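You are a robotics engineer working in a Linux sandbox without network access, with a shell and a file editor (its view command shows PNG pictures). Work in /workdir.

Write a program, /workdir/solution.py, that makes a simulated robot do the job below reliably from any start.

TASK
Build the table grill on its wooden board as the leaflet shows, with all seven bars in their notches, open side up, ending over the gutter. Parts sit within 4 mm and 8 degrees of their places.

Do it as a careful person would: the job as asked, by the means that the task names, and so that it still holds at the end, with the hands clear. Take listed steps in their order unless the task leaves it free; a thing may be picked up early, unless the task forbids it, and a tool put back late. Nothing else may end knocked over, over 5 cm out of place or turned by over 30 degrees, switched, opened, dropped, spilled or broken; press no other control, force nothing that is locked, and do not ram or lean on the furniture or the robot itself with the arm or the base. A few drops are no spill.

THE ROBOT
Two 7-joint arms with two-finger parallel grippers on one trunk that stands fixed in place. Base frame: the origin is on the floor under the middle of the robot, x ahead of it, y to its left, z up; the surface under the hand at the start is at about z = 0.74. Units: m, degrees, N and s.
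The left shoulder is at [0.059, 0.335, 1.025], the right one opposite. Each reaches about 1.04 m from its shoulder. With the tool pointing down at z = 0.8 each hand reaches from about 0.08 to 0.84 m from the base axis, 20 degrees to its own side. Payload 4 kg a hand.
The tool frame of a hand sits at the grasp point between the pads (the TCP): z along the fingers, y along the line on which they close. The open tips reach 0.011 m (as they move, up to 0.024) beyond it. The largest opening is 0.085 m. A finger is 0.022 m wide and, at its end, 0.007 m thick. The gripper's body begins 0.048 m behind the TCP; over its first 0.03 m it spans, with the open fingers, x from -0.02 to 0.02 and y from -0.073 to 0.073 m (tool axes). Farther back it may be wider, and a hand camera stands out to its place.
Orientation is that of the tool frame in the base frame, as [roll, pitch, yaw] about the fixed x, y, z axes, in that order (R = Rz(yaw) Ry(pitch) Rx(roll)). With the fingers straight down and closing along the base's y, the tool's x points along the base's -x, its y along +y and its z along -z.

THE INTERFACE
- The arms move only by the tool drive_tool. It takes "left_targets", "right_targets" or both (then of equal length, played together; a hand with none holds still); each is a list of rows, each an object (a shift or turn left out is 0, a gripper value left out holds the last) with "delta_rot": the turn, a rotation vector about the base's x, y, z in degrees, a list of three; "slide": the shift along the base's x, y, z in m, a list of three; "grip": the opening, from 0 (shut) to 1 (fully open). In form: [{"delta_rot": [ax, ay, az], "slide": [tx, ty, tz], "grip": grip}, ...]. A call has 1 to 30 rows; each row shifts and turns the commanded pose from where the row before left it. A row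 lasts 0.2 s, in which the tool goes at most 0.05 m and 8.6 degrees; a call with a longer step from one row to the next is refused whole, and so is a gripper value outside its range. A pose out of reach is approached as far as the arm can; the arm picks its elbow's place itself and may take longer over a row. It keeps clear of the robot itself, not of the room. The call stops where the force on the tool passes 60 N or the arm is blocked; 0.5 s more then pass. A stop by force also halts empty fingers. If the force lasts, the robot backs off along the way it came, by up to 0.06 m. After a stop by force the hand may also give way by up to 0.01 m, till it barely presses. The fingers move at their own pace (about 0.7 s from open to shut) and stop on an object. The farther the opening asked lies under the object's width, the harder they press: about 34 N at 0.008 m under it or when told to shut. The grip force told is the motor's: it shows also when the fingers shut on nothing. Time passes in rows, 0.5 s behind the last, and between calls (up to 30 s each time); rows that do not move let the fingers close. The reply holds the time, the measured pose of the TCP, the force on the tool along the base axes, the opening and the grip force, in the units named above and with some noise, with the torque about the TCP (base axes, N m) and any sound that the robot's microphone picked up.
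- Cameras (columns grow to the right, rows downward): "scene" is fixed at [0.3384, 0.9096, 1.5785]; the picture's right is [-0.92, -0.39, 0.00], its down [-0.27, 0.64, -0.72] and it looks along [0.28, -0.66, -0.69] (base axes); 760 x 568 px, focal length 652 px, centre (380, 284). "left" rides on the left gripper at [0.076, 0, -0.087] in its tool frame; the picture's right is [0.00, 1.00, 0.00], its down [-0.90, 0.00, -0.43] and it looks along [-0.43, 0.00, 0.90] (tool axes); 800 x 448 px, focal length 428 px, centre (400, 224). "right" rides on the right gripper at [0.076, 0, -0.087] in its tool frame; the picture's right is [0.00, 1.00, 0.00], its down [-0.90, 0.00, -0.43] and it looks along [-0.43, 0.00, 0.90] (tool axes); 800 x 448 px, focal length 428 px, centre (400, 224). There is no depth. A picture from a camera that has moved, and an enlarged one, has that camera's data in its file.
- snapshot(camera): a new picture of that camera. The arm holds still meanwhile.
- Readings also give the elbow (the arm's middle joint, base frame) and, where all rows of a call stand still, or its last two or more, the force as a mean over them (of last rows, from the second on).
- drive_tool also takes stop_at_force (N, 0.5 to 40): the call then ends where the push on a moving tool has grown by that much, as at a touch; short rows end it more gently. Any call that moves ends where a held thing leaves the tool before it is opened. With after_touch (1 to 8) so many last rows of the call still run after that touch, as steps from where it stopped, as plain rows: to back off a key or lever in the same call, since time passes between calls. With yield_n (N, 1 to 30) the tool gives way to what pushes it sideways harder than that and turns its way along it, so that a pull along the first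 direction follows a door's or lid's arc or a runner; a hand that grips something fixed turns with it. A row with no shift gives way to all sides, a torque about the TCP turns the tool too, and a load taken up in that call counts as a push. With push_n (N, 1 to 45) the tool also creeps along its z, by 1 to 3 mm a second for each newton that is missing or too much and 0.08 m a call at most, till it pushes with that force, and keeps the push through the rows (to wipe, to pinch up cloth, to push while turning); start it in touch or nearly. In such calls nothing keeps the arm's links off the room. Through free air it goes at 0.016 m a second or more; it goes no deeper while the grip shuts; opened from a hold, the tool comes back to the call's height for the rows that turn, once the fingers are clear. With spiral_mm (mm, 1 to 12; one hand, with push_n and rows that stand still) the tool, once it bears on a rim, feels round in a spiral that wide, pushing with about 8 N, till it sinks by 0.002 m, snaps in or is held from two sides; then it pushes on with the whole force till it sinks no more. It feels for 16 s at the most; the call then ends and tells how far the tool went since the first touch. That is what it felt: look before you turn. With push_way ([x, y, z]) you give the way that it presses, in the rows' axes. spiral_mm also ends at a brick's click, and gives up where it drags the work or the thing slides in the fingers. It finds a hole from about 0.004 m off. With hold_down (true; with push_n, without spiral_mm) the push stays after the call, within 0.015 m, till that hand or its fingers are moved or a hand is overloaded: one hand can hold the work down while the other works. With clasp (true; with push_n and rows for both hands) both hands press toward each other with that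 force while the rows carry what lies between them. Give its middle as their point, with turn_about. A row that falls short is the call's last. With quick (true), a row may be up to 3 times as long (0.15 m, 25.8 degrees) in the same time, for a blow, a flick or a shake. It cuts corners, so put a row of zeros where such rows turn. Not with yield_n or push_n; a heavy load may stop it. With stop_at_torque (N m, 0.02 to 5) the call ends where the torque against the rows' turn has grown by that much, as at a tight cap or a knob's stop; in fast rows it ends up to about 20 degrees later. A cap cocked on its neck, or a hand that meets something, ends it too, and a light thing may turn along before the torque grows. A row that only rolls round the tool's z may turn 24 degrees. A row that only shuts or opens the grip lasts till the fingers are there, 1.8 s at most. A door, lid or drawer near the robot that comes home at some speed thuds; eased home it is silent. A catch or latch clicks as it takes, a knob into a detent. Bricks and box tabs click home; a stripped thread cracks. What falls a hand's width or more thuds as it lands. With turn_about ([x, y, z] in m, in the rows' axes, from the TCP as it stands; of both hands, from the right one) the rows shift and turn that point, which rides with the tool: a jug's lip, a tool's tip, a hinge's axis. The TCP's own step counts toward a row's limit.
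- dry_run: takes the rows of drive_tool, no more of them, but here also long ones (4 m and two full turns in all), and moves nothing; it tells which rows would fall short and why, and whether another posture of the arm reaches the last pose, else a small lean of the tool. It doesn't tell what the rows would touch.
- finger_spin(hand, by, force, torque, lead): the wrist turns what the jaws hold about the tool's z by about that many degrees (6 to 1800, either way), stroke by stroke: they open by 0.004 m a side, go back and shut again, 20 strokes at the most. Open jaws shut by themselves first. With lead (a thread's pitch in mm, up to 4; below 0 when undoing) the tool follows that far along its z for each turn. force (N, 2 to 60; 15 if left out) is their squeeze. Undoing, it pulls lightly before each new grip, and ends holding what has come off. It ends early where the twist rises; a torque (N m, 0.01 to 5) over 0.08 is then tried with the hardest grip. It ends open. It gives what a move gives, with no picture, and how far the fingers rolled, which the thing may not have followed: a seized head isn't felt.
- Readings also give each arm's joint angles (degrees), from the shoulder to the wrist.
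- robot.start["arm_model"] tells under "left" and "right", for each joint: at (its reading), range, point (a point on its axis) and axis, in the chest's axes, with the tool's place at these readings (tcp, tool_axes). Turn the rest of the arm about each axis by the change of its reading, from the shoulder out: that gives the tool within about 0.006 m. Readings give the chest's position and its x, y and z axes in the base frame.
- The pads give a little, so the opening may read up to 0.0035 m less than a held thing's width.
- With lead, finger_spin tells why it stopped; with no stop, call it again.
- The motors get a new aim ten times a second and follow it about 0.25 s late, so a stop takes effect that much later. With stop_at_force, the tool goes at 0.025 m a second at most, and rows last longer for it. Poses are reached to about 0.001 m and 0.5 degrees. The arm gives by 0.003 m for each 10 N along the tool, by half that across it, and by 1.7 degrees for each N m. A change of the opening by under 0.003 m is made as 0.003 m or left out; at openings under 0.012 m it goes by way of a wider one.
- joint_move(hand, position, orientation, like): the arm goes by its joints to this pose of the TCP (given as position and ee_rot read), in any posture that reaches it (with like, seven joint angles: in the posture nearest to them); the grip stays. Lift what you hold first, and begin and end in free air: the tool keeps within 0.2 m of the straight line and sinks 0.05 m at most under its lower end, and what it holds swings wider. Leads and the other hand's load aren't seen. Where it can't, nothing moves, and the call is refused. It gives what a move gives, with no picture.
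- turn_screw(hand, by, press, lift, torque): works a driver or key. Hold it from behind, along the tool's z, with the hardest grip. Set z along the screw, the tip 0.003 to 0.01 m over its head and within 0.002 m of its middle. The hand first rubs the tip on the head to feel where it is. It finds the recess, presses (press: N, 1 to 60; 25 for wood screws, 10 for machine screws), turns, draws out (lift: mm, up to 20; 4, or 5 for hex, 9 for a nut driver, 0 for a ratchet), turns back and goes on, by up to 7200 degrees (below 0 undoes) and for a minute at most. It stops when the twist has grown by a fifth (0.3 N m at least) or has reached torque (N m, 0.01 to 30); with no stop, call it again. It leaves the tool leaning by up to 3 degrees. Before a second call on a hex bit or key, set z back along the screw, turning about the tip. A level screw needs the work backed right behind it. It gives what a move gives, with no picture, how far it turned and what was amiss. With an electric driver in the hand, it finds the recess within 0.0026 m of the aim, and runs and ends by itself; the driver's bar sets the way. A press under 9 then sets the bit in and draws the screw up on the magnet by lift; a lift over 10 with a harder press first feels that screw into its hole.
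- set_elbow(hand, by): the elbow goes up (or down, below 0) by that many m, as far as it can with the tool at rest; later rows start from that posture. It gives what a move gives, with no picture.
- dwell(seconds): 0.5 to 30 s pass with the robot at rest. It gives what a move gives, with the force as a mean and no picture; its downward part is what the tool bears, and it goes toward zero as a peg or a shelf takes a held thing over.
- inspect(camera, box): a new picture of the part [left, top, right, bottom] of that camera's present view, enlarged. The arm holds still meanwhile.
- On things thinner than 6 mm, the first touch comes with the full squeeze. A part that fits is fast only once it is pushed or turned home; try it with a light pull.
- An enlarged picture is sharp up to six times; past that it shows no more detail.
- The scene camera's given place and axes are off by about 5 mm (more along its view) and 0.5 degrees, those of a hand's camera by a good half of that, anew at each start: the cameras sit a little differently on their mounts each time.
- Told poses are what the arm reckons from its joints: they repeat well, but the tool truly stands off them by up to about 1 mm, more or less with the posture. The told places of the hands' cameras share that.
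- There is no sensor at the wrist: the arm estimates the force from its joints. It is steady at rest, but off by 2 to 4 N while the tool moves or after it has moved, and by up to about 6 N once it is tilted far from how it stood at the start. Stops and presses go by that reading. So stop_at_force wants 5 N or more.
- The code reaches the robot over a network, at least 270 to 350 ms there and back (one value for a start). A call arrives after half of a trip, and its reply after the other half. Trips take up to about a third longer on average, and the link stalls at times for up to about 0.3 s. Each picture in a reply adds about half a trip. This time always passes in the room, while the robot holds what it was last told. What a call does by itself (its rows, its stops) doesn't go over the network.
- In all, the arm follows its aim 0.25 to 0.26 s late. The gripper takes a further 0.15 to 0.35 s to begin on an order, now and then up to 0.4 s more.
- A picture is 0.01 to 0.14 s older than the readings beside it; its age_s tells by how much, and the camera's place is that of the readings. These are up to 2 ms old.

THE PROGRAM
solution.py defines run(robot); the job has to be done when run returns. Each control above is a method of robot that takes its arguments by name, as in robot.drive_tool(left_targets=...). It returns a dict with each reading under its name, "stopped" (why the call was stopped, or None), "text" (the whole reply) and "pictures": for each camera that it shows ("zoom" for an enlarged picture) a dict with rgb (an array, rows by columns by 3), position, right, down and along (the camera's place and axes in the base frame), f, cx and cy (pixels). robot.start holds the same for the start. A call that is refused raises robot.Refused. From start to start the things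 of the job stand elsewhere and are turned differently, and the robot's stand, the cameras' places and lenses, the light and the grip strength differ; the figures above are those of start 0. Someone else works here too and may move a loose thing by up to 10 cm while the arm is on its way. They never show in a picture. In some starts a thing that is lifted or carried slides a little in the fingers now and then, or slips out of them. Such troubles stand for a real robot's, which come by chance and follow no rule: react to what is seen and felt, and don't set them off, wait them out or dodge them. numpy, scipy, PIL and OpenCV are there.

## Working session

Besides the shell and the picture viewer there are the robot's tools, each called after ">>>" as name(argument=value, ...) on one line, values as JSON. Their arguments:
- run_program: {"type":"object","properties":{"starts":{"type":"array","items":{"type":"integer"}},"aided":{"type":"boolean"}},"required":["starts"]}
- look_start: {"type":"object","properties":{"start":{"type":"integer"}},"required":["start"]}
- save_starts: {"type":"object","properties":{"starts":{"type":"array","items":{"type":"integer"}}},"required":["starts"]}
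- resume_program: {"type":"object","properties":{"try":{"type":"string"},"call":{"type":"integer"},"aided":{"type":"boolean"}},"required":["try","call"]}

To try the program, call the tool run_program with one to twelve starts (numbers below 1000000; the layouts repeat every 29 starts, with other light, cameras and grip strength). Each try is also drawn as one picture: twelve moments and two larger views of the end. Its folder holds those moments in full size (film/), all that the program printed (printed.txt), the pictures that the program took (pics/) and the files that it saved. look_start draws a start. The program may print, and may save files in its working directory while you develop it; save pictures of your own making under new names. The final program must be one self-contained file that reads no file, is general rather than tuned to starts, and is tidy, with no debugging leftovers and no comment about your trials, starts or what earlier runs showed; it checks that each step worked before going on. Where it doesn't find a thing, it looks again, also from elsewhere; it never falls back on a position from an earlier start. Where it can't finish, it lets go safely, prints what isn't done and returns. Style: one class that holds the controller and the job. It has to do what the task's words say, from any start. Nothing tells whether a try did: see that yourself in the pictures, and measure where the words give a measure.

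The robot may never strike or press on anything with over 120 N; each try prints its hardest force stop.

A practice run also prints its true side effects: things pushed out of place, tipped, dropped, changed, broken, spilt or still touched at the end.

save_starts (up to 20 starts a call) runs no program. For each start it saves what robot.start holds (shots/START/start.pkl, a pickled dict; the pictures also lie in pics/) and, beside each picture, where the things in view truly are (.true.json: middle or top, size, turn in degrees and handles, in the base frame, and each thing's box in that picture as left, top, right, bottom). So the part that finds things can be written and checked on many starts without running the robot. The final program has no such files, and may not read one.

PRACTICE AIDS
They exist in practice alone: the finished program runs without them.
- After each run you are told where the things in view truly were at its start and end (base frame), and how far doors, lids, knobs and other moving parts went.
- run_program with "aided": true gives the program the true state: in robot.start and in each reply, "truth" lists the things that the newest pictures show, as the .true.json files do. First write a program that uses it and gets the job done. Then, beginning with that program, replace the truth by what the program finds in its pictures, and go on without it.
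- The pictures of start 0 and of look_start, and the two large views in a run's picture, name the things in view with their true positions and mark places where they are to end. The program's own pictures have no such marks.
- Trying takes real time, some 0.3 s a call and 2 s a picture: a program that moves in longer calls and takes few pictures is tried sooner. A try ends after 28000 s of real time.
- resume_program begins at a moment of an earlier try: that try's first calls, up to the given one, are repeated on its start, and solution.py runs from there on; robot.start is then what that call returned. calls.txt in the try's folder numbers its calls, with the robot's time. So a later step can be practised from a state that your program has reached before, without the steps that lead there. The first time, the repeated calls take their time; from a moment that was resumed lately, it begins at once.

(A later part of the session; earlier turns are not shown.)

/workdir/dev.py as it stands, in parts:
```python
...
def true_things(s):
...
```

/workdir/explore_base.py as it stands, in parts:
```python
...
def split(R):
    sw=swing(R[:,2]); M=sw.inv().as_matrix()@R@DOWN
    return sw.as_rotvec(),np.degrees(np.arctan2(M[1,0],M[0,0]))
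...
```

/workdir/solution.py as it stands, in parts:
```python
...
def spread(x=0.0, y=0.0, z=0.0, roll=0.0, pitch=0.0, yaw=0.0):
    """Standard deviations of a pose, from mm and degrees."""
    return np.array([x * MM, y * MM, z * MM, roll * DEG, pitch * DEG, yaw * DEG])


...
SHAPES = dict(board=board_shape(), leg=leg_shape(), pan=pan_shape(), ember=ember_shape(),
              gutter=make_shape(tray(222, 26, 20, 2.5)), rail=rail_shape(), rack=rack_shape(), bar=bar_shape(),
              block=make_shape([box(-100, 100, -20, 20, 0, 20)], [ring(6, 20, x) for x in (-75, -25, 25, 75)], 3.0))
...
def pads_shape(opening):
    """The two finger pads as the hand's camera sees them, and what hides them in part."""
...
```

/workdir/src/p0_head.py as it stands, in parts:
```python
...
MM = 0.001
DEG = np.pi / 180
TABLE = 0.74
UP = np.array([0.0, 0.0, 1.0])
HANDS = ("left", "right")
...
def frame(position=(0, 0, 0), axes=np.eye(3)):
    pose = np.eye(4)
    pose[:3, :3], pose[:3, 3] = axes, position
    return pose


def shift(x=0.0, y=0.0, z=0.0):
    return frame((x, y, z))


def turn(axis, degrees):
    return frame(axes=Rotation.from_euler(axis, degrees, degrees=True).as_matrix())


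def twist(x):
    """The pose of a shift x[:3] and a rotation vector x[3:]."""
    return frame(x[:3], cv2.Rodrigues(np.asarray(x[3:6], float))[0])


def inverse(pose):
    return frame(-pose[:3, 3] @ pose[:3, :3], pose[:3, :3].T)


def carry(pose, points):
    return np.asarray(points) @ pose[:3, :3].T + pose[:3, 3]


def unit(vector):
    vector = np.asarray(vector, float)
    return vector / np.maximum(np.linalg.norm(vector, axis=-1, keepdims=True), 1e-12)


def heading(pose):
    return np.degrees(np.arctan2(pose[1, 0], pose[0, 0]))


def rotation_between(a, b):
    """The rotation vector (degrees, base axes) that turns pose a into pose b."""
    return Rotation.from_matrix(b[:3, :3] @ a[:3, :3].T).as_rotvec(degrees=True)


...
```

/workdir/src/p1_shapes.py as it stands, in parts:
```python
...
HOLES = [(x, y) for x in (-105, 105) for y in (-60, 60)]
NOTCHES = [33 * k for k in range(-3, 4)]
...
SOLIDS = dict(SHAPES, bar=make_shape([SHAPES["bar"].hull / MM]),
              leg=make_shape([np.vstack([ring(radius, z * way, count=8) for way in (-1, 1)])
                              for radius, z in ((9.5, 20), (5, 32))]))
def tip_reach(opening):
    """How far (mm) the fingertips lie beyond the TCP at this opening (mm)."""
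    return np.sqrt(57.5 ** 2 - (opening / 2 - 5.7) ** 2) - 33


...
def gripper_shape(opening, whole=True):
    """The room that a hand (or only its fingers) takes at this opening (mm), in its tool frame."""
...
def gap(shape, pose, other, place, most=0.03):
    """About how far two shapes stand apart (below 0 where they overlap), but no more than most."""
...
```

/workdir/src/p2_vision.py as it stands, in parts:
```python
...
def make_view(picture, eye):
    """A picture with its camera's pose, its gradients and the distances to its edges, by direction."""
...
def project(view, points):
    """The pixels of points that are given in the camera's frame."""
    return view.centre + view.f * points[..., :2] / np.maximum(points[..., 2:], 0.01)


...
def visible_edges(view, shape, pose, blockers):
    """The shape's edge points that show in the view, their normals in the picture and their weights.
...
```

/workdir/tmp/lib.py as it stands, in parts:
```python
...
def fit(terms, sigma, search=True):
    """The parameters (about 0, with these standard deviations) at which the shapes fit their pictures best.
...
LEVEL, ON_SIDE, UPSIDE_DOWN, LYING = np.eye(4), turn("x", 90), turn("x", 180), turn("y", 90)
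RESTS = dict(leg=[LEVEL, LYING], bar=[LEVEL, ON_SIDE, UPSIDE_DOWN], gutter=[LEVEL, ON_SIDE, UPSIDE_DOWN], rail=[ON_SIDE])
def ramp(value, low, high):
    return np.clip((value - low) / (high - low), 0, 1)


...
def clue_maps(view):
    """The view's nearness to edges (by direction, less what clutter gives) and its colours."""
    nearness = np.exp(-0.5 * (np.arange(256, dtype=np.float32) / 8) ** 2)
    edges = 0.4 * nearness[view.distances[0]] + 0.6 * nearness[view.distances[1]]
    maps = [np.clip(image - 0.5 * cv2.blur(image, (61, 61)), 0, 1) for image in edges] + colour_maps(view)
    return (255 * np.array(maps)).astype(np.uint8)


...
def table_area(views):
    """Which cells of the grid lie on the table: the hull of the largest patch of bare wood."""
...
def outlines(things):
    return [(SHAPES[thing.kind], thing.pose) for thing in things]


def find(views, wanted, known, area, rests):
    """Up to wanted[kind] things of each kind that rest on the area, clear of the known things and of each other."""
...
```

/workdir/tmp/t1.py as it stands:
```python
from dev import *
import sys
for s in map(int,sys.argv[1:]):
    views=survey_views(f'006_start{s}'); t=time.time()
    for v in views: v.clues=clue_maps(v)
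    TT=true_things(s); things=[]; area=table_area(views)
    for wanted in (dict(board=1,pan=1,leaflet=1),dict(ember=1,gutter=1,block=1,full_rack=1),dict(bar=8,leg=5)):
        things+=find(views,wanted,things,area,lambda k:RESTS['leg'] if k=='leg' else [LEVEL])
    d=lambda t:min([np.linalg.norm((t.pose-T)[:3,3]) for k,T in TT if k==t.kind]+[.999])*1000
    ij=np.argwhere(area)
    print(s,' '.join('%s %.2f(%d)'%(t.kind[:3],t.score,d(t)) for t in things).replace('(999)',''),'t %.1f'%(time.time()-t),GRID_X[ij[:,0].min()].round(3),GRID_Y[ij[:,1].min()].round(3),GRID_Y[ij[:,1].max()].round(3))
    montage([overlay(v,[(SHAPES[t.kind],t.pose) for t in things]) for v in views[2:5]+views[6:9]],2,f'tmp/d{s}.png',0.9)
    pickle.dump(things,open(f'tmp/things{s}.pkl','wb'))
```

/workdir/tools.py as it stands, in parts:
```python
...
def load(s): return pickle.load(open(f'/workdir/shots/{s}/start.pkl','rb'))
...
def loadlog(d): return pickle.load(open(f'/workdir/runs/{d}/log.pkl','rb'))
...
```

View /workdir/tmp/d10.png

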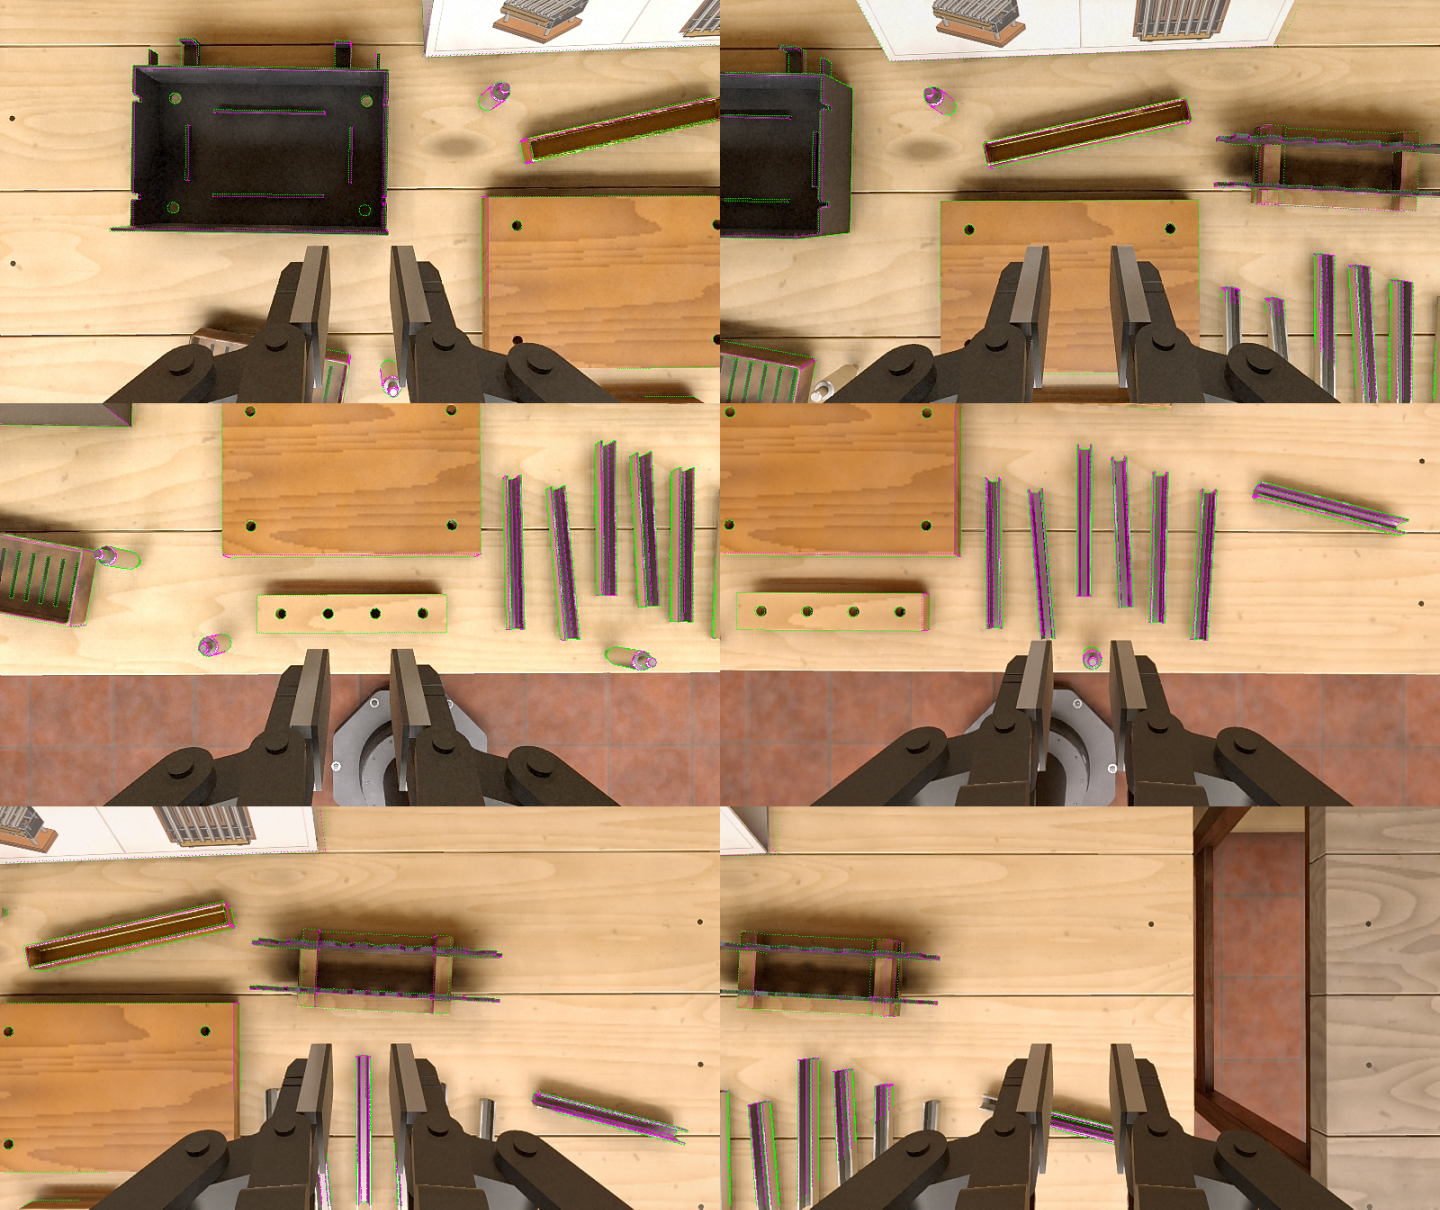

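```bash
cd /workdir
cat > src/p4_arms.py <<'E'


# ---------------------------------------------------------------- the arms' reach

SIDE = dict(left=1, right=-1)
OTHER = dict(left="right", right="left")
SHOULDER = {hand: np.array([0.059, 0.335 * side, 1.025]) for hand, side in SIDE.items()}
UPPER_ARM, FOREARM, WRIST, SPAN = 0.4208, 0.3143, 0.3095, 0.722
DOWN = np.diag([-1.0, 1.0, -1.0])
MOUNT = frame((0.076, 0, -0.087), np.array([(0, 1, 0), (-0.903, 0, -0.42964), (-0.42964, 0, 0.903)]).T)


def wrist_of(hand, poses):
    """Where the wrist stands, seen from the shoulder."""
    return poses[..., :3, 3] - WRIST * poses[..., :3, 2] - SHOULDER[hand]


def yaw_of(hand, poses):
    """The yaw in the middle of the last joint's range, and how far the tool is turned from it."""
    x, z = poses[..., :3, 0], poses[..., :3, 2]
    level = x + x[..., 2:] / (1.0001 - z[..., 2:]) * z
    wrist = wrist_of(hand, poses)
    middle = np.degrees(np.arctan2(wrist[..., 1], wrist[..., 0])) - 20 * SIDE[hand] + 180
    return middle, (np.degrees(np.arctan2(-level[..., 1], -level[..., 0])) - middle + 180) % 360 - 180


def strain(hand, poses):
    """How near tool poses are to the arm's limits: about 0 at ease, about 1 near one, infinite beyond."""
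    wrist = wrist_of(hand, poses)
    span, way = np.linalg.norm(wrist, axis=-1, keepdims=True), unit(wrist)
    along = (UPPER_ARM ** 2 - FOREARM ** 2 + span ** 2) / (2 * span)
    elbow = along * way + np.sqrt(np.maximum(UPPER_ARM ** 2 - along ** 2, 0)) * unit(UP - way[..., 2:] * way)
    bend = np.degrees(np.arccos((unit(wrist - elbow) * poses[..., :3, 2]).sum(-1).clip(-1, 1)))
    shoulder = np.degrees(np.arctan2((elbow[..., :2] * unit(wrist[..., :2])).sum(-1), elbow[..., 2]))
    lean = np.degrees(np.arccos(-poses[..., 2, 2].clip(-1, 1)))
    across = -SIDE[hand] * poses[..., 1, 3]
    shares = np.array([(span[..., 0] - 0.68) / (SPAN - 0.68), (bend - 95) / 18, (35 - bend) / 22, (25 - shoulder) / 18,
                       lean / 62, (np.abs(yaw_of(hand, poses)[1]) - 90) / 58, across / 0.2]).clip(0)
    return np.where(shares.max(0) > 1, np.inf, (shares ** 2).sum(0))


def to_posture(hand, pose, last_joint=0.0):
    """A tool pose as its position, its lean (two angles) and its yaw, counted as the last joint turns."""
    way = pose[:3, 2]
    lean = unit((way[1], -way[0], 0)) * np.degrees(np.arccos(np.clip(-way[2], -1, 1)))
    middle, yaw = yaw_of(hand, pose)
    return np.r_[pose[:3, 3], lean[:2], middle + yaw + 360 * np.round((-SIDE[hand] * last_joint - yaw) / 360)]


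def from_posture(posture):
    return twist(np.r_[posture[:3], posture[3:5] * DEG, 0]) @ turn("z", posture[5]) @ frame(axes=DOWN)


def between(start, end, step=0.04, angle=7.0):
    """The poses of a straight move between two postures, from the first step to the end."""
    way = end - start
    count = int(np.ceil(max(np.linalg.norm(way[:3]) / step, np.linalg.norm(way[3:]) / angle, 1e-6)))
    return [from_posture(start + way * k / count) for k in range(1, count + 1)]


def within_reach(hand, pose):
    """The pose, drawn level towards the shoulder as far as the arm needs."""
    wrist = wrist_of(hand, pose)
    excess = np.linalg.norm(wrist[:2]) - np.sqrt(SPAN ** 2 - wrist[2] ** 2)
    return shift(*-max(excess, 0) * unit(wrist[:2])) @ pose


def aimed(eye, target, side):
    """The tool pose that points the hand's camera from eye at target, with the camera on this side of the hand."""
    along = unit(np.subtract(target, eye))
    right = unit(np.cross(along, side))
    return frame(eye, np.c_[right, np.cross(along, right), along]) @ inverse(MOUNT)


def rows_along(start, poses):
    return [dict(slide=(b[:3, 3] - a[:3, 3]).tolist(), delta_rot=rotation_between(a, b).tolist())
            for a, b in zip([start] + poses, poses)]


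# ---------------------------------------------------------------- grasps

def site(point, width, bites, cost=0.0, yaw=0, tilts=range(-60, 61, 10)):
    """A place to grip (mm), with the jaws closing along y turned by yaw; bites are how far the tips pass it."""
    return SimpleNamespace(pose=shift(*np.multiply(point, MM)) @ turn("z", yaw) @ frame(axes=DOWN), width=width,
                           bites=bites, cost=cost, tilts=tilts)


SITES = dict(
    leg=[site((0, 0, 8), 19, (14, 5, 0))],
    pan=[site((x, -78.5, 42), 3, (24, 16), abs(x) / 25) for x in (0, -20, 20)]
    + [site((x, 78.5, 74), 3, (24, 16), 0.3 + abs(x) / 25) for x in (0, -20, 20)],
    ember=[site((x, y, 18), 3, (11, 6), abs(x) / 40) for x in (0, -20, 20) for y in (-40.5, 40.5)],
    gutter=[site((x, y, 15), 2.5, (6, 3), abs(x) / 50) for x in (0, -20, 20, -45, 45) for y in (-11.75, 11.75)],
    rail=[site((x, 0, 22), 4, (12, 6, 0), (x / 50) ** 2) for x in (0, -16.5, 16.5, -33, 33, -49.5, 49.5, -82.5, 82.5)],
    bar=[site((x, 0, 11), 16, (5.5, 3.5, 1.5, -0.5), (x / 40) ** 2) for x in (0, -12, 12, -24, 24, -36, 36)])
SYMMETRIES = {kind: np.array([LEVEL, turn("z", 180)]) for kind in SITES}
SYMMETRIES.update(pan=np.array([LEVEL]),
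                  leg=np.array([end @ turn("z", yaw) for end in (LEVEL, UPSIDE_DOWN) for yaw in range(0, 360, 15)]))
SHUT_SPARE = 4


@lru_cache(None)
def grasps_of(kind):
    """The ways to hold a part, each with the tool's pose in the part's frame."""
    return [SimpleNamespace(site=spot, width=spot.width, cost=spot.cost + 0.25 * rank,
                            pose=spot.pose @ turn("z", flip) @ turn("y", tilt) @ shift(z=(bite - tip_reach(spot.width)) * MM))
            for spot in SITES[kind] for flip in ((0,) if kind == "leg" else (0, 180)) for tilt in spot.tilts
            for rank, bite in enumerate(spot.bites)]


def room_for(pose, opening, things, most=0.012):
    """How far a hand at this pose and opening (mm) stays from the things."""
    return min([most] + [gap(gripper_shape(round(opening)), pose, SOLIDS[thing.kind], thing.pose, most) for thing in things])


def over_table(pose, opening):
    return carry(pose, gripper_shape(round(opening)).hull)[:, 2].min() - TABLE


def crowding(pose, width, spares, part, things):
    """The cost of a hand's nearness to things when it stands open round the part, and the best opening (mm)."""
    best = np.inf, None
    if over_table(pose, width) > 1.2 * MM:
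        for rank, spare in enumerate(spares):
            if 0.4 * rank < best[0] and room_for(pose, width + spare, [part], MM) > 0.5 * MM:
                room = room_for(pose, width + spare, things)
                best = min(best, (0.4 * rank + 2 * ramp(room, 0.008, 0) ** 2 if room > 0 else np.inf, width + spare),
                           key=lambda option: option[0])
    return best


def plan_move(hand, part, places, things, rolls=(0,), bound=np.inf):
    """The easiest way for this hand to take the part to one of the places (cost, pose), if it costs less than bound."""
    grasps, turns = grasps_of(part.kind), SYMMETRIES[part.kind]
    holds = np.array([grasp.pose for grasp in grasps])
    rolled = np.array([[grasp.site.pose @ turn("x", roll) @ inverse(grasp.site.pose) for roll in rolls] for grasp in grasps])
    picks = (part.pose @ turns[None, :, None] @ (rolled @ holds[:, None])[:, None]).reshape(len(grasps), -1, 4, 4)
    ends = np.array([pose @ symmetry for _, pose in places for symmetry in turns])
    puts = ends @ holds[:, None]
    pick_costs, put_costs = (np.maximum(strain(hand, poses), strain(hand, shift(z=0.03) @ poses)) for poses in (picks, puts))
    pick_costs += np.tile(np.abs(rolls), len(turns)) * 0.3 + np.where(np.abs(picks[..., 2, 1]) > 0.45, np.inf, 0)
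    put_costs += np.repeat([cost for cost, _ in places], len(turns))
    floors = pick_costs.min(1) + put_costs.min(1) + [grasp.cost for grasp in grasps]

    def best_of(poses, costs, limit, judge):
        best = limit, None, None
        for k in np.argsort(costs):
            if costs[k] >= best[0]:
                break
            extra, opening = judge(k)
            if costs[k] + extra < best[0]:
                best = costs[k] + extra, k, opening
        return best

    plan = None
    for g in np.argsort(floors):
        if floors[g] >= bound:
            break
        grasp = grasps[g]
        put_cost, b, release = best_of(puts[g], put_costs[g], bound - grasp.cost - pick_costs[g].min(), lambda k: crowding(
            puts[g, k], grasp.width, (12, 7, 4), SimpleNamespace(kind=part.kind, pose=ends[k]), things))
        if b is None:
            continue
        pick_cost, a, opening = best_of(picks[g], pick_costs[g], bound - grasp.cost - put_cost, lambda k: crowding(
            picks[g, k], grasp.width, (20, 13, 8), part, things))
        if a is not None:
            bound = grasp.cost + put_cost + pick_cost
            plan = SimpleNamespace(hand=hand, part=part, cost=bound, width=grasp.width, opening=opening, release=release,
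                                   pick=inverse(part.pose) @ picks[g, a], held=inverse(grasp.pose), place=b // len(turns),
                                   symmetry=turns[b % len(turns)])
    return plan
E
cat > tmp/t5.py <<'E'
from dev import *
import sys
NS=SimpleNamespace
def seats(kind,board):
    pan=board@shift(z=.064)
    return dict(leg=[board@shift(x*MM,y*MM,.044) for x,y in HOLES],pan=[pan],ember=[pan@shift(z=.003)],gutter=[pan@shift(0,-.0943,.025)],rail=[pan@shift(0,y,.028) for y in(.049,-.049)],bar=[pan@shift(x*MM,-.009,.054)@turn('z',90) for x in NOTCHES])[kind]
for s in map(int,sys.argv[1:]):
    if os.path.exists(f'tmp/things{s}.pkl'):
        things=pickle.load(open(f'tmp/things{s}.pkl','rb')); r=[t for t in things if t.kind=='full_rack'][0]; r.kind='rack'
        things+=[NS(kind='rail',pose=r.pose@shift(0,y,.008),seat=None) for y in(.024,-.024)]
    else: things=[NS(kind=k,pose=T,seat=None) for k,T in true_things(s)]
    B=[t for t in things if t.kind=='board'][0].pose
    if B[0,1]<0: B=B@turn('z',180)
    out=f'{s} board {B[:2,3].round(2)} {heading(B):.0f}:'; t0=time.time()
    for kind in('leg','pan','ember','gutter','rail','bar'):
        S=seats(kind,B)
        while S:
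            loose=[t for t in things if t.kind==kind and t.seat is None]
            if not loose: break
            best=None
            for rolls in((0,),(-10,10,-15,15,-20,20,-25,25)):
                for t in loose:
                    for h in HANDS:
                        p=plan_move(h,t,[(0,T) for T in (S[:1] if kind in('bar','rail') else S)],[o for o in things if o is not t],rolls,best.cost if best else np.inf)
                        best=p or best
                if best: break
            if best is None: out+=f' {kind}:NONE{loose[0].pose[:2,3].round(2)}h{heading(loose[0].pose):.0f}'; loose[0].pose=S.pop(0); loose[0].seat=1; continue
            P=best.part.pose@best.pick
            out+=' %s%s%.1f/t%.0f'%(kind[0],best.hand[0].upper(),best.cost,np.degrees(np.arccos(-P[2,2])))+('/ROLL%.0f'%np.degrees(np.arcsin(P[2,1])) if abs(P[2,1])>.05 else '')
            best.part.pose=S.pop(best.place); best.part.seat=1
    print(out,'t %.0f'%(time.time()-t0),flush=True)
E
./py tmp/t5.py 0 1 2 3 4 5 6 7 > tmp/o1.txt & ./py tmp/t5.py 8 9 10 11 12 13 14 > tmp/o2.txt; wait; cat tmp/o1.txt tmp/o2.txt
```

```text
0 board [0.64 0.14] -71: lL0.0/t0 lL0.0/t0 lR0.0/t0 lL0.1/t10 pL1.1/t10 eL0.7/t0 gR4.9/t22/ROLL10 rL9.2/t18/ROLL-15 rR1.1/t20 bL0.0/t0 bL2.0/t0 bL2.3/t0 bR3.0/t10 bR3.1/t10 bR3.1/t10 bR2.3/t10 t 46
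1 board [0.61 0.11] -92: lR0.0/t0 lL0.0/t0 lL0.1/t10 lR0.1/t10 pL0.6/t0 eL0.7/t0 gL4.0/t40 rR4.5/t10 rR0.6/t10 bL0.4/t0 bL2.8/t0 bR3.1/t10 bR2.6/t10 bR2.3/t0 bR1.9/t0 bR3.4/t30 t 42
2 board [ 0.59 -0.01] -90: lR0.0/t0 lR0.0/t0 lR0.2/t0 lR0.3/t10 pL0.1/t0 eL0.7/t0 gR2.4/t20 rR2.9/t0 rR0.5/t10 bR0.3/t0 bR1.9/t0 bR1.8/t0 bR1.8/t0 bR2.0/t0 bR1.8/t0 bR7.9/t15/ROLL-15 t 94
3 board [ 0.62 -0.01] -89: lL0.0/t0 lL0.0/tnan lR0.0/tnan lR0.0/t0 pL1.0/t20 eL0.7/t0 gL3.6/t30 rR3.2/t10 rR0.3/t10 bR0.3/t10 bR2.1/t0 bR1.9/t0 bR1.8/t0 bR3.1/t0 bR1.8/t0 bR4.8/t40 t 73
4 board [0.66 0.05] -90: lL0.0/t0 lR0.0/t0 lL0.1/t10 lL0.3/t20 pL1.7/t30 eL0.7/t0 gR7.8/t31/ROLL10 rL12.0/t18/ROLL-15 rR0.8/t10 bL1.1/t10 bR3.1/t20 bR2.8/t10 bR2.5/t10 bL3.3/t20 bR3.8/t30 t 66
5 board [0.62 0.05] -85: lL0.0/t0 lR0.0/t0 lL0.0/t0 leg:NONE[0.5  0.11]h127 pL0.7/t20 eL0.8/t0 gL2.6/t30 rR4.3/t10 rR3.4/t10/ROLL10 bL0.6/t10 bR2.5/t10 bR2.3/t10 bR2.1/t0 bR1.9/t0 bR1.8/t0 bR1.8/t0 t 50
6 board [0.71 0.05] -89: lL0.0/t0 lR0.1/t10 lL0.1/t10 lL0.5/t30 pL0.1/t10 eL0.8/t0 gutter:NONE[0.85 0.01]h87 rail:NONE[ 0.76 -0.27]h86 rR3.7/t22/ROLL10 bL0.4/t10 bL3.2/t10 bR2.9/t20 bR2.6/t20 bR2.4/t10 bR3.1/t10 bR2.1/t10 t 55
7 board [0.6  0.15] -89: lL0.0/t0 lL0.1/t10 lR0.1/t0 lR0.1/t10 pL0.0/t0 eL0.7/t0 gL3.6/t10/ROLL-10 rR6.6/t10 rR0.9/t10 bL0.6/t10 bL2.6/t10 bR3.5/t20 bR3.1/t10 bR2.6/t10 bR2.3/t0 bR7.1/t15/ROLL-15 t 44
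8 board [ 0.68 -0.03] -91: lL0.0/t0 lR0.0/t0 lR0.1/t10 lL0.1/t10 pL1.2/t10 eL0.9/t0 gL9.5/t28/ROLL20 rR5.6/t10 rR3.9/t14/ROLL-10 bR0.6/t20 bR2.3/t10 bR2.3/t10 bR2.4/tnan bR2.2/t0 bR1.8/t0 t 38
9 board [0.59 0.14] -86: lL0.0/t0 lL0.0/t0 lL0.0/t0 lL0.1/t10 pL0.0/t0 eL0.7/t0 gL1.6/t10 rR5.7/t10 rR0.7/t10 bL0.6/t0 bL2.2/t0 bL2.5/t0 bR2.8/t10 bR2.5/t0 bR2.1/t0 bL8.6/t41/ROLL-10 t 39
10 board [0.61 0.15] -90: lL0.0/t0 lL0.1/t10 lR0.1/t0 lL0.2/t20 pL0.3/t0 eL0.7/t0 gL1.9/t10 rR7.0/t10 rR1.4/t20 bL0.2/t10 bL2.5/t0 bL3.0/t10 bR3.1/t20 bR2.7/t10 bR2.9/t10 bR2.0/t0 t 70
11 board [ 0.64 -0.01] -90: lL0.0/t0 lR0.0/t0 lR0.0/t0 lL0.1/t10 pL0.9/t0 eL0.8/t0 gL6.3/t30 rR3.5/t10 rR0.3/t0 bR0.4/t20 bR2.4/t10 bR2.0/t0 bR1.9/t0 bR2.4/t0 bR3.4/t10 t 81
12 board [0.59 0.14] -89: lL0.0/t0 lL0.0/t0 lL0.0/t0 lL0.0/t0 pL0.0/t0 eL0.7/t0 gR3.4/t30 rR5.6/t10 rR4.0/t14/ROLL10 bL0.4/t10 bL2.1/t0 bL2.6/t0 bR2.7/t10 bR2.6/t10 bL3.0/t20 t 67
13 board [0.55 0.07] -94: lL0.0/t0 lL0.1/t10 lL0.1/t10 lL0.1/t10 pL0.0/t0 eL1.0/t0 gL1.0/t0 rR3.0/t0 rR0.4/t10 bL0.1/t10 bR2.7/t0 bR2.7/t0 bR2.0/t0 bR2.5/t0 bR1.8/t0 t 91
14 board [0.61 0.01] -90: lR0.0/t0 lL0.0/t0 lL0.0/t0 lL0.4/t20 pL0.4/t10 eL0.7/t0 gR3.4/t30 rR3.2/t10 rR0.3/t10 bR0.6/t10 bR2.4/t0 bR2.0/t0 bR2.7/t0 bR3.2/t0 bR1.8/t0 t 67/workdir/tmp/t5.py:29: RuntimeWarning: invalid value encountered in arccos
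  out+=' %s%s%.1f/t%.0f'%(kind[0],best.hand[0].upper(),best.cost,np.degrees(np.arccos(-P[2,2])))+('/ROLL%.0f'%np.degrees(np.arcsin(P[2,1])) if abs(P[2,1])>.05 else '')
/workdir/tmp/t5.py:29: RuntimeWarning: invalid value encountered in arccos
  out+=' %s%s%.1f/t%.0f'%(kind[0],best.hand[0].upper(),best.cost,np.degrees(np.arccos(-P[2,2])))+('/ROLL%.0f'%np.degrees(np.arcsin(P[2,1])) if abs(P[2,1])>.05 else '')
```

```bash
cd /workdir && cat > src/p5_job.py <<'E'


# ---------------------------------------------------------------- the job

STEPS = dict(leg=4, pan=1, ember=1, gutter=1, rail=2, bar=7)
SEATS = dict(leg=[shift(x * MM, y * MM, 0.044) for x, y in HOLES], pan=[shift(z=0.064)], ember=[shift(z=0.003)],
             gutter=[shift(0, -0.0943, 0.025)], rail=[shift(0, y, 0.028) for y in (0.049, -0.049)],
             bar=[shift(x * MM, -0.009, 0.054) @ turn("z", 90) for x in NOTCHES])
ENTRY = dict(leg=0.012, pan=0.012, ember=0.005, gutter=0.012, rail=0.012, bar=0.009)


class Trouble(Exception):
    """A step did not work as planned."""


class GrillBuilder:
    """Drives the two arms and builds the grill."""

    def __init__(self, robot):
        self.robot, self.state = robot, robot.start
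        self.mounts = {hand: MOUNT for hand in HANDS}
        self.things, self.area = [], None
        self.parked = set()

    # ------------------------------------------------------------ moving

    def tool(self, hand):
        angles = self.state[hand + "_ee_rot"]
        return frame(self.state[hand + "_position"], Rotation.from_euler("xyz", angles, degrees=True).as_matrix())

    def opening(self, hand):
        return self.state[hand + "_opening"] / MM

    def posture(self, hand):
        return to_posture(hand, self.tool(hand), self.state[hand + "_joint angles"][6])

    def drive(self, paths, opening=None, **options):
        """Leads the hands through their poses. Gives the reason if the robot stopped on the way."""
        rows = {hand: rows_along(self.tool(hand), path) for hand, path in paths.items()}
        count = max(map(len, rows.values())) + 1
        for own in rows.values():
            own += [dict(slide=[0, 0, 0]) for _ in range(count - len(own))]
            if opening is not None:
                own[0]["grip"] = min(opening / 85, 1)
        for first in range(0, count, 30):
            self.state = self.robot.drive_tool(**{hand + "_targets": own[first:first + 30] for hand, own in rows.items()},
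                                               **options)
            if self.state["stopped"]:
                return self.state["stopped"]
        return None

    def off(self, hand, goal):
        """How far the tool is from a pose: in mm, with a degree counted as 2 mm."""
        here = self.tool(hand)
        return max(np.linalg.norm((goal - here)[:3, 3]) / MM, 2 * np.linalg.norm(rotation_between(here, goal)))

    def move(self, hand, goal, step=0.02, opening=None, **options):
        """A straight move."""
        return self.drive({hand: between(self.posture(hand), to_posture(hand, goal), step, 5.0)}, opening, **options)

    def settle(self, hand, goal, within=0.45):
        """Takes out what is left between the tool and a near pose."""
        for _ in range(4):
            if self.off(hand, goal) <= within:
                break
            self.move(hand, goal, 0.005)
        if self.off(hand, goal) > 4:
            raise Trouble(f"the {hand} hand does not get to its place")

    def grip(self, hand, opening):
        self.drive({hand: []}, opening)

    def route(self, hand, goal, obstacles, load=None):
        """The lowest way up, across and down that keeps the hand and its load clear of the obstacles."""
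        start, end = self.posture(hand), to_posture(hand, goal)
        shapes = [(gripper_shape(round(self.opening(hand))), LEVEL)] + ([load] if load else [])
        for height in np.arange(max(start[2], end[2]), 1.3, 0.015):
            a, b = (np.r_[ends[:2], height, ends[3:]] for ends in (start, end))
            across = [within_reach(hand, pose) for pose in between(a, b, 0.035, 7.0)]
            if all(carry(pose @ held, shape.hull)[:, 2].min() > TABLE + 0.025
                   and all(gap(shape, pose @ held, SOLIDS[thing.kind], thing.pose, 0.025) >= 0.025 for thing in obstacles)
                   for pose in across for shape, held in shapes):
                break
        up, down = ([within_reach(hand, pose) for pose in between(*ends, 0.025)] if abs(ends[0][2] - ends[1][2]) > MM else []
                    for ends in ((start, a), (b, end)))
        return up + across + down

    def travel(self, hand, goal, opening=None, part=None, held=None):
        """Goes to a pose over everything on the table, with the part that the hand holds."""
        self.parked.discard(hand)
        goal = within_reach(hand, goal)
        obstacles = [thing for thing in self.things if thing is not part]
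        for _ in range(3):
            stop = self.drive({hand: self.route(hand, goal, obstacles, part and (SOLIDS[part.kind], held))}, opening)
            if stop:
                raise Trouble(stop)
            self.raise_elbow(hand)
            if self.off(hand, goal) < 6:
                return
        raise Trouble(f"the {hand} hand does not get to its place")

    def raise_elbow(self, hand):
        """Brings an elbow that has wandered to one side back to the top."""
        way = unit(wrist_of(hand, self.tool(hand)))
        elbow = self.state[hand + "_elbow"] - SHOULDER[hand]
        elbow -= (elbow @ way) * way
        if np.linalg.norm(elbow) > 0.1 and unit(elbow) @ unit(UP - way[2] * way) < np.cos(35 * DEG):
            self.state = self.robot.set_elbow(hand=hand, by=0.2)

    def park(self, hand):
        """Takes the hand aside, to where its camera watches the grill."""
        if hand not in self.parked:
            middle, side = self.one("board").pose[:3, 3], SIDE[hand]
            eye = (max(middle[0] - 0.1, 0.52), side * max(0.38, side * middle[1] + 0.45), TABLE + 0.46)
            self.travel(hand, aimed(eye, middle + 0.08 * UP, (0, side, 0)))
            self.parked.add(hand)

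    # ------------------------------------------------------------ looking

    def view_of(self, hand, picture):
        view = make_view(picture, self.tool(hand) @ self.mounts[hand])
        view.hand, view.tool, view.opening = hand, self.tool(hand), self.opening(hand)
        view.blockers = [(gripper_shape(round(self.opening(each)), each != hand), self.tool(each)) for each in HANDS]
        return view

    def look(self, hand):
        return self.view_of(hand, self.robot.snapshot(camera=hand)["pictures"][hand])

    def watch(self, hand):
        """An enlarged view of the grill from the parked hand."""
        return self.view_of(hand, self.robot.inspect(camera=hand, box=[230, 110, 570, 338])["pictures"]["zoom"])

    def one(self, kind):
        return next((thing for thing in self.things if thing.kind == kind), None)

    def others(self, *things):
        return [other for other in self.things if all(other is not thing for thing in things)]

    def fit_fingers(self, views):
        """Finds how each camera sits on its hand, from where it sees the finger pads."""
        for hand in HANDS:
            pads = LEVEL
            for search in (True, False):
                terms = [(view, shape, lambda x, seen=inverse(MOUNT) @ pads: seen @ twist(x), [(cover, view.tool @ pads)])
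                         for view in views if view.hand == hand for shape, cover in [pads_shape(round(view.opening, 1))]]
                bare = [(SimpleNamespace(**{**vars(view), "blockers": [], "eye": view.tool @ MOUNT}), *rest)
                        for view, *rest in terms]
                pads = pads @ twist(fit(bare, spread(4, 3, 4, 0.2, 0.15, 0.2), search)[0])
            self.mounts[hand] = inverse(pads) @ MOUNT
        for view in views:
            view.eye = view.tool @ self.mounts[view.hand]

    def fit_skews(self, views, things):
        """Turns each camera about its fingertips until all views agree on where these things are."""
        def skew(x, hand):
            first = 3 * HANDS.index(hand)
            return twist(np.r_[0, 0, 0, x[first:first + 3]])

        def place(x, k):
            return things[k].pose @ twist((x[6 + 3 * k], x[7 + 3 * k], 0, 0, 0, x[8 + 3 * k]))

        terms = [(view, SHAPES[thing.kind],
                  lambda x, view=view, k=k: inverse(view.tool @ skew(x, view.hand) @ self.mounts[view.hand]) @ place(x, k),
                  outlines(self.others(thing))) for view in views for k, thing in enumerate(things)]
        x = fit(terms, np.r_[np.full(6, 0.4 * DEG), np.tile((2 * MM, 2 * MM, DEG), len(things))], False)[0]
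        for hand in HANDS:
            self.mounts[hand] = skew(x, hand) @ self.mounts[hand]
        for view in views:
            view.eye = view.tool @ self.mounts[view.hand]

    def tour(self):
        """Pictures of the whole table from above."""
        views = []
        self.parked.clear()
        for far, left, right in ((0, 0.42, -0.14), (1, 0.42, -0.12), (1, 0.14, -0.42), (0, 0.14, -0.42)):
            goals = {hand: from_posture((0.72, y, 1.055, 0, -32, 180) if far else (0.59, y, 1.05, 0, 0, 180))
                     for hand, y in zip(HANDS, (left, right))}
            self.drive({hand: self.route(hand, goal, self.things) for hand, goal in goals.items()}, 85)
            for hand in HANDS:
                self.raise_elbow(hand)
            views += [self.look(hand) for hand in HANDS]
        return views

    def refit(self, views, thing, sigma, search=True):
        """Fits a thing again near its known pose; sigma holds along and about the base's axes."""
        middle = carry(thing.pose, (SHAPES[thing.kind].low + SHAPES[thing.kind].high) / 2)
        return fit_pose(views, SHAPES[thing.kind], thing.pose, sigma, outlines(self.others(thing)), frame(middle), search)

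    def first_survey(self):
        views = [self.view_of(hand, self.robot.start["pictures"][hand]) for hand in HANDS]
        self.drive({hand: [] for hand in HANDS}, 20)
        views += [self.look(hand) for hand in HANDS] + self.tour()
        self.fit_fingers(views)
        views = views[:2] + views[4:]
        for view in views:
            view.clues = clue_maps(view)
        self.area = table_area(views)
        for wanted in (dict(board=1, pan=1, leaflet=1), dict(ember=1, gutter=1, block=1, full_rack=1), dict(bar=7, leg=4)):
            self.things += find(views, wanted, self.things, self.area, lambda kind: RESTS[kind] if kind == "leg" else [LEVEL])
            if "board" in wanted:
                self.fit_skews(views, [self.one("board")])
        rack = self.one("full_rack")
        rack.kind = "rack"
        self.things += [SimpleNamespace(kind="rail", pose=rack.pose @ shift(0, y, 0.008), seat=None) for y in (0.024, -0.024)]
        for thing in self.things:
            thing.pose = self.refit(views, thing, spread(1.5, 1.5, yaw=0.7), False).pose
        board = self.one("board")
        if board.pose[0, 1] < 0:
            board.pose = board.pose @ turn("z", 180)

    # ------------------------------------------------------------ the grill

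    def base_for(self, kind):
        return self.one("board" if kind in ("leg", "pan") else "pan")

    def seat_pose(self, kind, seat):
        return self.base_for(kind).pose @ SEATS[kind][seat]

    def grill(self):
        return [thing for thing in self.things if thing.kind == "board" or thing.seat is not None]

    def anchor(self, views, blockers=()):
        """Finds the grill again, then sets each view right by what it shows of the grill."""
        parts = self.grill()
        bases = [thing for thing in parts if thing.kind in ("board", "pan")]
        pivot = frame(bases[-1].pose[:3, 3])

        def terms(view):
            return [(view, SHAPES[thing.kind],
                     lambda x, seen=inverse(view.eye) @ pivot, rest=inverse(pivot) @ thing.pose: seen @ twist(x) @ rest,
                     outlines(self.others(thing)) + list(blockers)) for thing in bases]

        x, quality, _ = fit([term for view in views for term in terms(view)], spread(2, 2, yaw=0.7))
        for thing in parts:
            thing.pose = pivot @ twist(x) @ inverse(pivot) @ thing.pose
        for view in views:
            x = fit(terms(view), spread(1, 1, 0.8, 0.25, 0.25, 0.3), False)[0]
            correction = pivot @ inverse(twist(x)) @ inverse(pivot)
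            view.eye = correction @ view.eye
            view.blockers = [(shape, correction @ pose) for shape, pose in view.blockers]
            view.correction = correction
        return quality

    def choose(self, kind):
        """The easiest of the loose parts of this kind, with the hand, grasp and seat for it."""
        taken = [thing.seat for thing in self.things if thing.kind == kind]
        seats = [seat for seat in range(STEPS[kind]) if seat not in taken][:4 if kind == "leg" else 1]
        places = [(0, self.seat_pose(kind, seat)) for seat in seats]
        loose = [thing for thing in self.things if thing.kind == kind and thing.seat is None]
        loose.sort(key=lambda thing: np.linalg.norm((thing.pose - places[0][1])[:2, 3]))
        best = None
        for rolls in ((0,), (-10, 10, -15, 15, -20, 20, -25, 25)):
            for part in loose:
                for hand in HANDS:
                    best = plan_move(hand, part, places, self.others(part), rolls, best.cost if best else np.inf) or best
                if best and kind != "rail":
                    break
            if best:
                best.seat = seats[best.place]
                return best
        raise Trouble(f"no {kind} can be reached")

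    def pick(self, plan):
        hand, part = plan.hand, plan.part
        self.park(OTHER[hand])
        self.travel(hand, shift(z=0.07) @ part.pose @ plan.pick, max(plan.opening, 45))
        seen = self.refit([self.look(hand)], part, spread(2.5, 2.5, yaw=0 if part.kind == "leg" else 1.5))
        if seen.quality < 0.3:
            raise Trouble(f"the {part.kind} is not where it was")
        part.pose = seen.pose
        goal = part.pose @ plan.pick
        self.move(hand, within_reach(hand, shift(z=0.04) @ goal), opening=plan.opening)
        if self.move(hand, shift(z=0.004) @ goal, 0.005, stop_at_force=10):
            raise Trouble(f"the hand met something on its way to the {part.kind}")
        self.settle(hand, goal, 0.7)
        self.grip(hand, 0)
        if not plan.width - 4 < self.opening(hand) < plan.width + 3:
            raise Trouble(f"the fingers missed the {part.kind}")
        plan.held = inverse(self.tool(hand)) @ goal @ plan.held
        plan.held[1, 3] = (inverse(plan.pick) @ LEVEL)[1, 3]
        self.move(hand, within_reach(hand, shift(z=0.03) @ self.tool(hand)), 0.008)

    def measure(self, plan, sigma):
        """Measures the held part against the grill; gives the tool's pose that would put it in its seat."""
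        hand, part = plan.hand, plan.part
        views = [self.look(hand), self.watch(OTHER[hand])]
        part.pose = self.tool(hand) @ plan.held
        self.anchor(views)
        tool = views[0].correction @ self.tool(hand)
        pivot = tool @ shift(z=0.015)
        seen = fit_pose(views, SHAPES[part.kind], tool @ plan.held, sigma, outlines(self.others(part)), pivot)
        if seen.quality < 0.3:
            raise Trouble(f"the {part.kind} is not in the hand")
        plan.held = inverse(tool) @ seen.pose
        return inverse(views[0].correction) @ self.seat_pose(part.kind, plan.seat) @ plan.symmetry @ inverse(plan.held)

    def place(self, plan):
        hand, part = plan.hand, plan.part
        entry = ENTRY[part.kind]
        goal = self.seat_pose(part.kind, plan.seat) @ plan.symmetry @ inverse(plan.held)
        self.travel(hand, shift(z=0.045) @ goal, part=part, held=plan.held)
        goal = self.measure(plan, spread(3, 0.5, 3, 2, 4, 1))
        for _ in range(3):
            self.move(hand, shift(z=entry + 0.005) @ goal, 0.006)
            goal = self.measure(plan, spread(1, 0.3, 1, 0.7, 1, 0.5))
            self.settle(hand, shift(z=entry + 0.002) @ goal)
            self.move(hand, shift(z=-0.003) @ goal, 0.002, stop_at_force=7)
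            if (self.tool(hand) - goal)[2, 3] < 0.002:
                break
        else:
            raise Trouble(f"the {part.kind} does not go into its seat")
        part.pose = self.tool(hand) @ plan.held
        self.grip(hand, plan.width + (plan.release - plan.width))
        self.move(hand, within_reach(hand, shift(z=0.06) @ self.tool(hand)), 0.01)
        part.pose = self.seat_pose(part.kind, plan.seat)
        views = [self.look(hand), self.watch(OTHER[hand])]
        self.anchor(views)
        seen = self.refit(views, part, spread(1.5, 1.5, 1, 1, 1, 1))
        part.seat = plan.seat
        if part.kind == "pan":
            part.pose = self.refit(views, part, spread(1, 1, yaw=0.5)).pose

    def run(self):
        self.first_survey()
        for kind, count in STEPS.items():
            for _ in range(count):
                plan = self.choose(kind)
                self.pick(plan)
                self.place(plan)
        for hand in HANDS:
            self.park(hand)


def run(robot):
    GrillBuilder(robot).run()
E
cat > tmp/debug.py <<'E'


# ================= development only
import pickle, time, traceback, functools
_log = open('log.txt', 'w'); _B = [None]; _n = [0]; _depth = [0]
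np.set_printoptions(suppress=True, linewidth=200, precision=2)
def L(*a):
    print('%6.1f' % _B[0].state['clock'], ' ' * _depth[0], *a, file=_log, flush=True)
def F(T): return '[%.1f %.1f %.1f|%.1f %.1f %.1f]' % (*(T[:3, 3] * 1000), *Rotation.from_matrix(T[:3, :3]).as_euler('xyz', degrees=True))
def X6(x): return '(%.1f %.1f %.1f|%.1f %.1f %.1f)' % (*(x[:3] * 1000), *np.degrees(x[3:6]))
def _overlay(view, items, name):
    im = (255 * (view.rgb / 255.) ** 0.7).astype(np.uint8).copy()
    for shape, pose, blockers, col in items:
        P = inverse(view.eye) @ pose; idx, n, w = visible_edges(view, shape, P, blockers)
        px = np.rint(project(view, carry(P, shape.points[idx]))).astype(int)
        im[px[:, 1], px[:, 0]] = col
    cv2.imwrite(name, im[..., ::-1], [cv2.IMWRITE_JPEG_QUALITY, 92])
_fit_pose = fit_pose
def fit_pose(views, shape, pose, sigma, blockers=(), pivot=None, search=True):
    r = _fit_pose(views, shape, pose, sigma, blockers, pivot, search)
    if len(views) <= 3 and _B[0]:
        _n[0] += 1; kind = [k for k, s in SHAPES.items() if s is shape][0]
        L('fit#%d' % _n[0], kind, 'q %.2f n %d' % (r.quality, r.count), X6(r.step), F(r.pose))
        for k, v in enumerate(views):
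            _overlay(v, [(SHAPES[t.kind], t.pose, outlines([o for o in _B[0].things if o is not t]), (0, 200, 255)) for t in _B[0].things if t.kind in ('board', 'pan') and t.kind != kind] + [(shape, r.pose, blockers, (0, 255, 0))], 'f%03d_%d.jpg' % (_n[0], k))
    return r
def _wrap(name, after=None, before=None):
    f = getattr(GrillBuilder, name, None)
    if f is None: return
    def g(self, *a, **k):
        _B[0] = self
        if before: before(self, *a, **k)
        _depth[0] += 1; t = time.process_time()
        try: r = f(self, *a, **k)
        except Trouble as e:
            if not getattr(e, 'seen', 0): e.seen = 1; L('TROUBLE in', name, ':', e); print('%.0f' % self.state['clock'], 'TROUBLE', name, str(e)[:110])
            raise
        finally: _depth[0] -= 1
        self.cpu = time.process_time() - t
        if after: after(self, r, *a, **k)
        return r
    setattr(GrillBuilder, name, g)
def _drive(s, r, paths, opening=None, **o):
    for h, p in paths.items():
        e = '' if not p else 'n%d err %s %s' % (len(p), (s.tool(h) - p[-1])[:3, 3] * 1000, rotation_between(p[-1], s.tool(h)))
        L('drive', h, F(s.tool(h)), e, 'w %.1f' % s.opening(h), 'F', s.state[h + '_force'], o or '', r or '', ('q %s' % np.round(s.state[h + '_joint angles']).astype(int)) if len(p) > 8 else '', 'SHORT:' + s.state['text'][:300] if 'short' in s.state['text'] else '', [l for l in s.state['text'].split('\n') if 'sound' in l.lower() or 'hear' in l.lower()] or '')
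_wrap('drive', _drive)
def _things(s, r=None, *a, **k):
    for t in s.things: L('  thing', t.kind, F(t.pose), t.seat, '%.2f' % getattr(t, 'score', 0))
    L('mounts', [F(m @ inverse(MOUNT)) for m in s.mounts.values()], 'cpu %.1f' % s.cpu)
for _m in ('first_survey', 'survey'): _wrap(_m, _things, lambda s, *a, **k: L('SURVEY'))
def _plan(s, p, *a, **k):
    L('PLAN', p.part.kind, p.hand, 'cost %.1f seat' % p.cost, getattr(p, 'seat', None), 'open', p.opening, p.release, 'part', F(p.part.pose), 'pick', F(p.part.pose @ p.pick), 'held', F(p.held), 'cpu %.1f' % s.cpu)
_wrap('choose', _plan)
_wrap('anchor', lambda s, r, views, *a, **k: L('anchor q', r, F(s.one('board').pose), [F(inverse(v.tool) @ v.correction @ v.tool) for v in views]))
_wrap('measure', lambda s, r, plan, *a, **k: L('held', F(plan.held), 'goal', F(r) if r is not None else None))
for _m in ('pick', 'place', 'park', 'recover', 'put_down', 'hand_over', 'check'): _wrap(_m, None, lambda s, *a, _m=_m, **k: L(_m.upper()))
def run(robot):
    b = _B[0] = GrillBuilder(robot)
    try: TEST(b) if 'TEST' in globals() else b.run()
    except Exception: traceback.print_exc(limit=-3); L(traceback.format_exc())
    print('end', b.state['clock'], 'seated', sum(t.seat is not None for t in b.things))
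    pickle.dump(dict(things=b.things, mounts=b.mounts, area=b.area), open('world.pkl', 'wb'))
E
cat > build.sh <<'E'
#!/bin/bash
# build.sh [final | extra.py]
cd /workdir
if [ "$1" = final ]; then cat src/p*.py > solution.py; else cat src/p*.py tmp/debug.py $1 > solution.py; fi
python3 -m py_compile solution.py && wc -l solution.py
E
chmod +x build.sh; ./build.sh
grep -n "inspect" -A3 runs/004_start0/calls.txt | head; ./py - <<'E'
from tools import *
for t,S in loadlog('004_start0'):
    if 'zoom' in S.get('pictures',{}):
        P=S['pictures']['zoom']; print(P['rgb'].shape,P['f'],P['cx'],P['cy'],P['along'],S['text'][:300]); break
E
```

```text
1178 solution.py
18:18 39.5 s inspect
19:19 40.0 s inspect
20:20 40.5 s inspect
21:21 41.1 s inspect
22-22 43.6 s drive_tool
23-23 46.0 s drive_tool
24-24 46.4 s snapshot
25:25 46.9 s inspect
26:26 47.4 s inspect
27:27 47.9 s inspect
(448, 800, 3) 1711.9 -316.0 896.0 [-0.0087 -0.0087 -0.9999] 4.00 times; it has an f, cx and cy of its own
```

```bash
cd /workdir && python3 - <<'E'
s=open('src/p5_job.py').read()
s=s.replace('''        plan.held = inverse(self.tool(hand)) @ goal @ plan.held
        plan.held[1, 3] = (inverse(plan.pick) @ LEVEL)[1, 3]
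''','')
s=s.replace('box=[230, 110, 570, 338]','box=[200, 112, 600, 336]').replace('plan.width + (plan.release - plan.width)','plan.release')
open('src/p5_job.py','w').write(s)
E
./build.sh
```

```text
1176 solution.py
```

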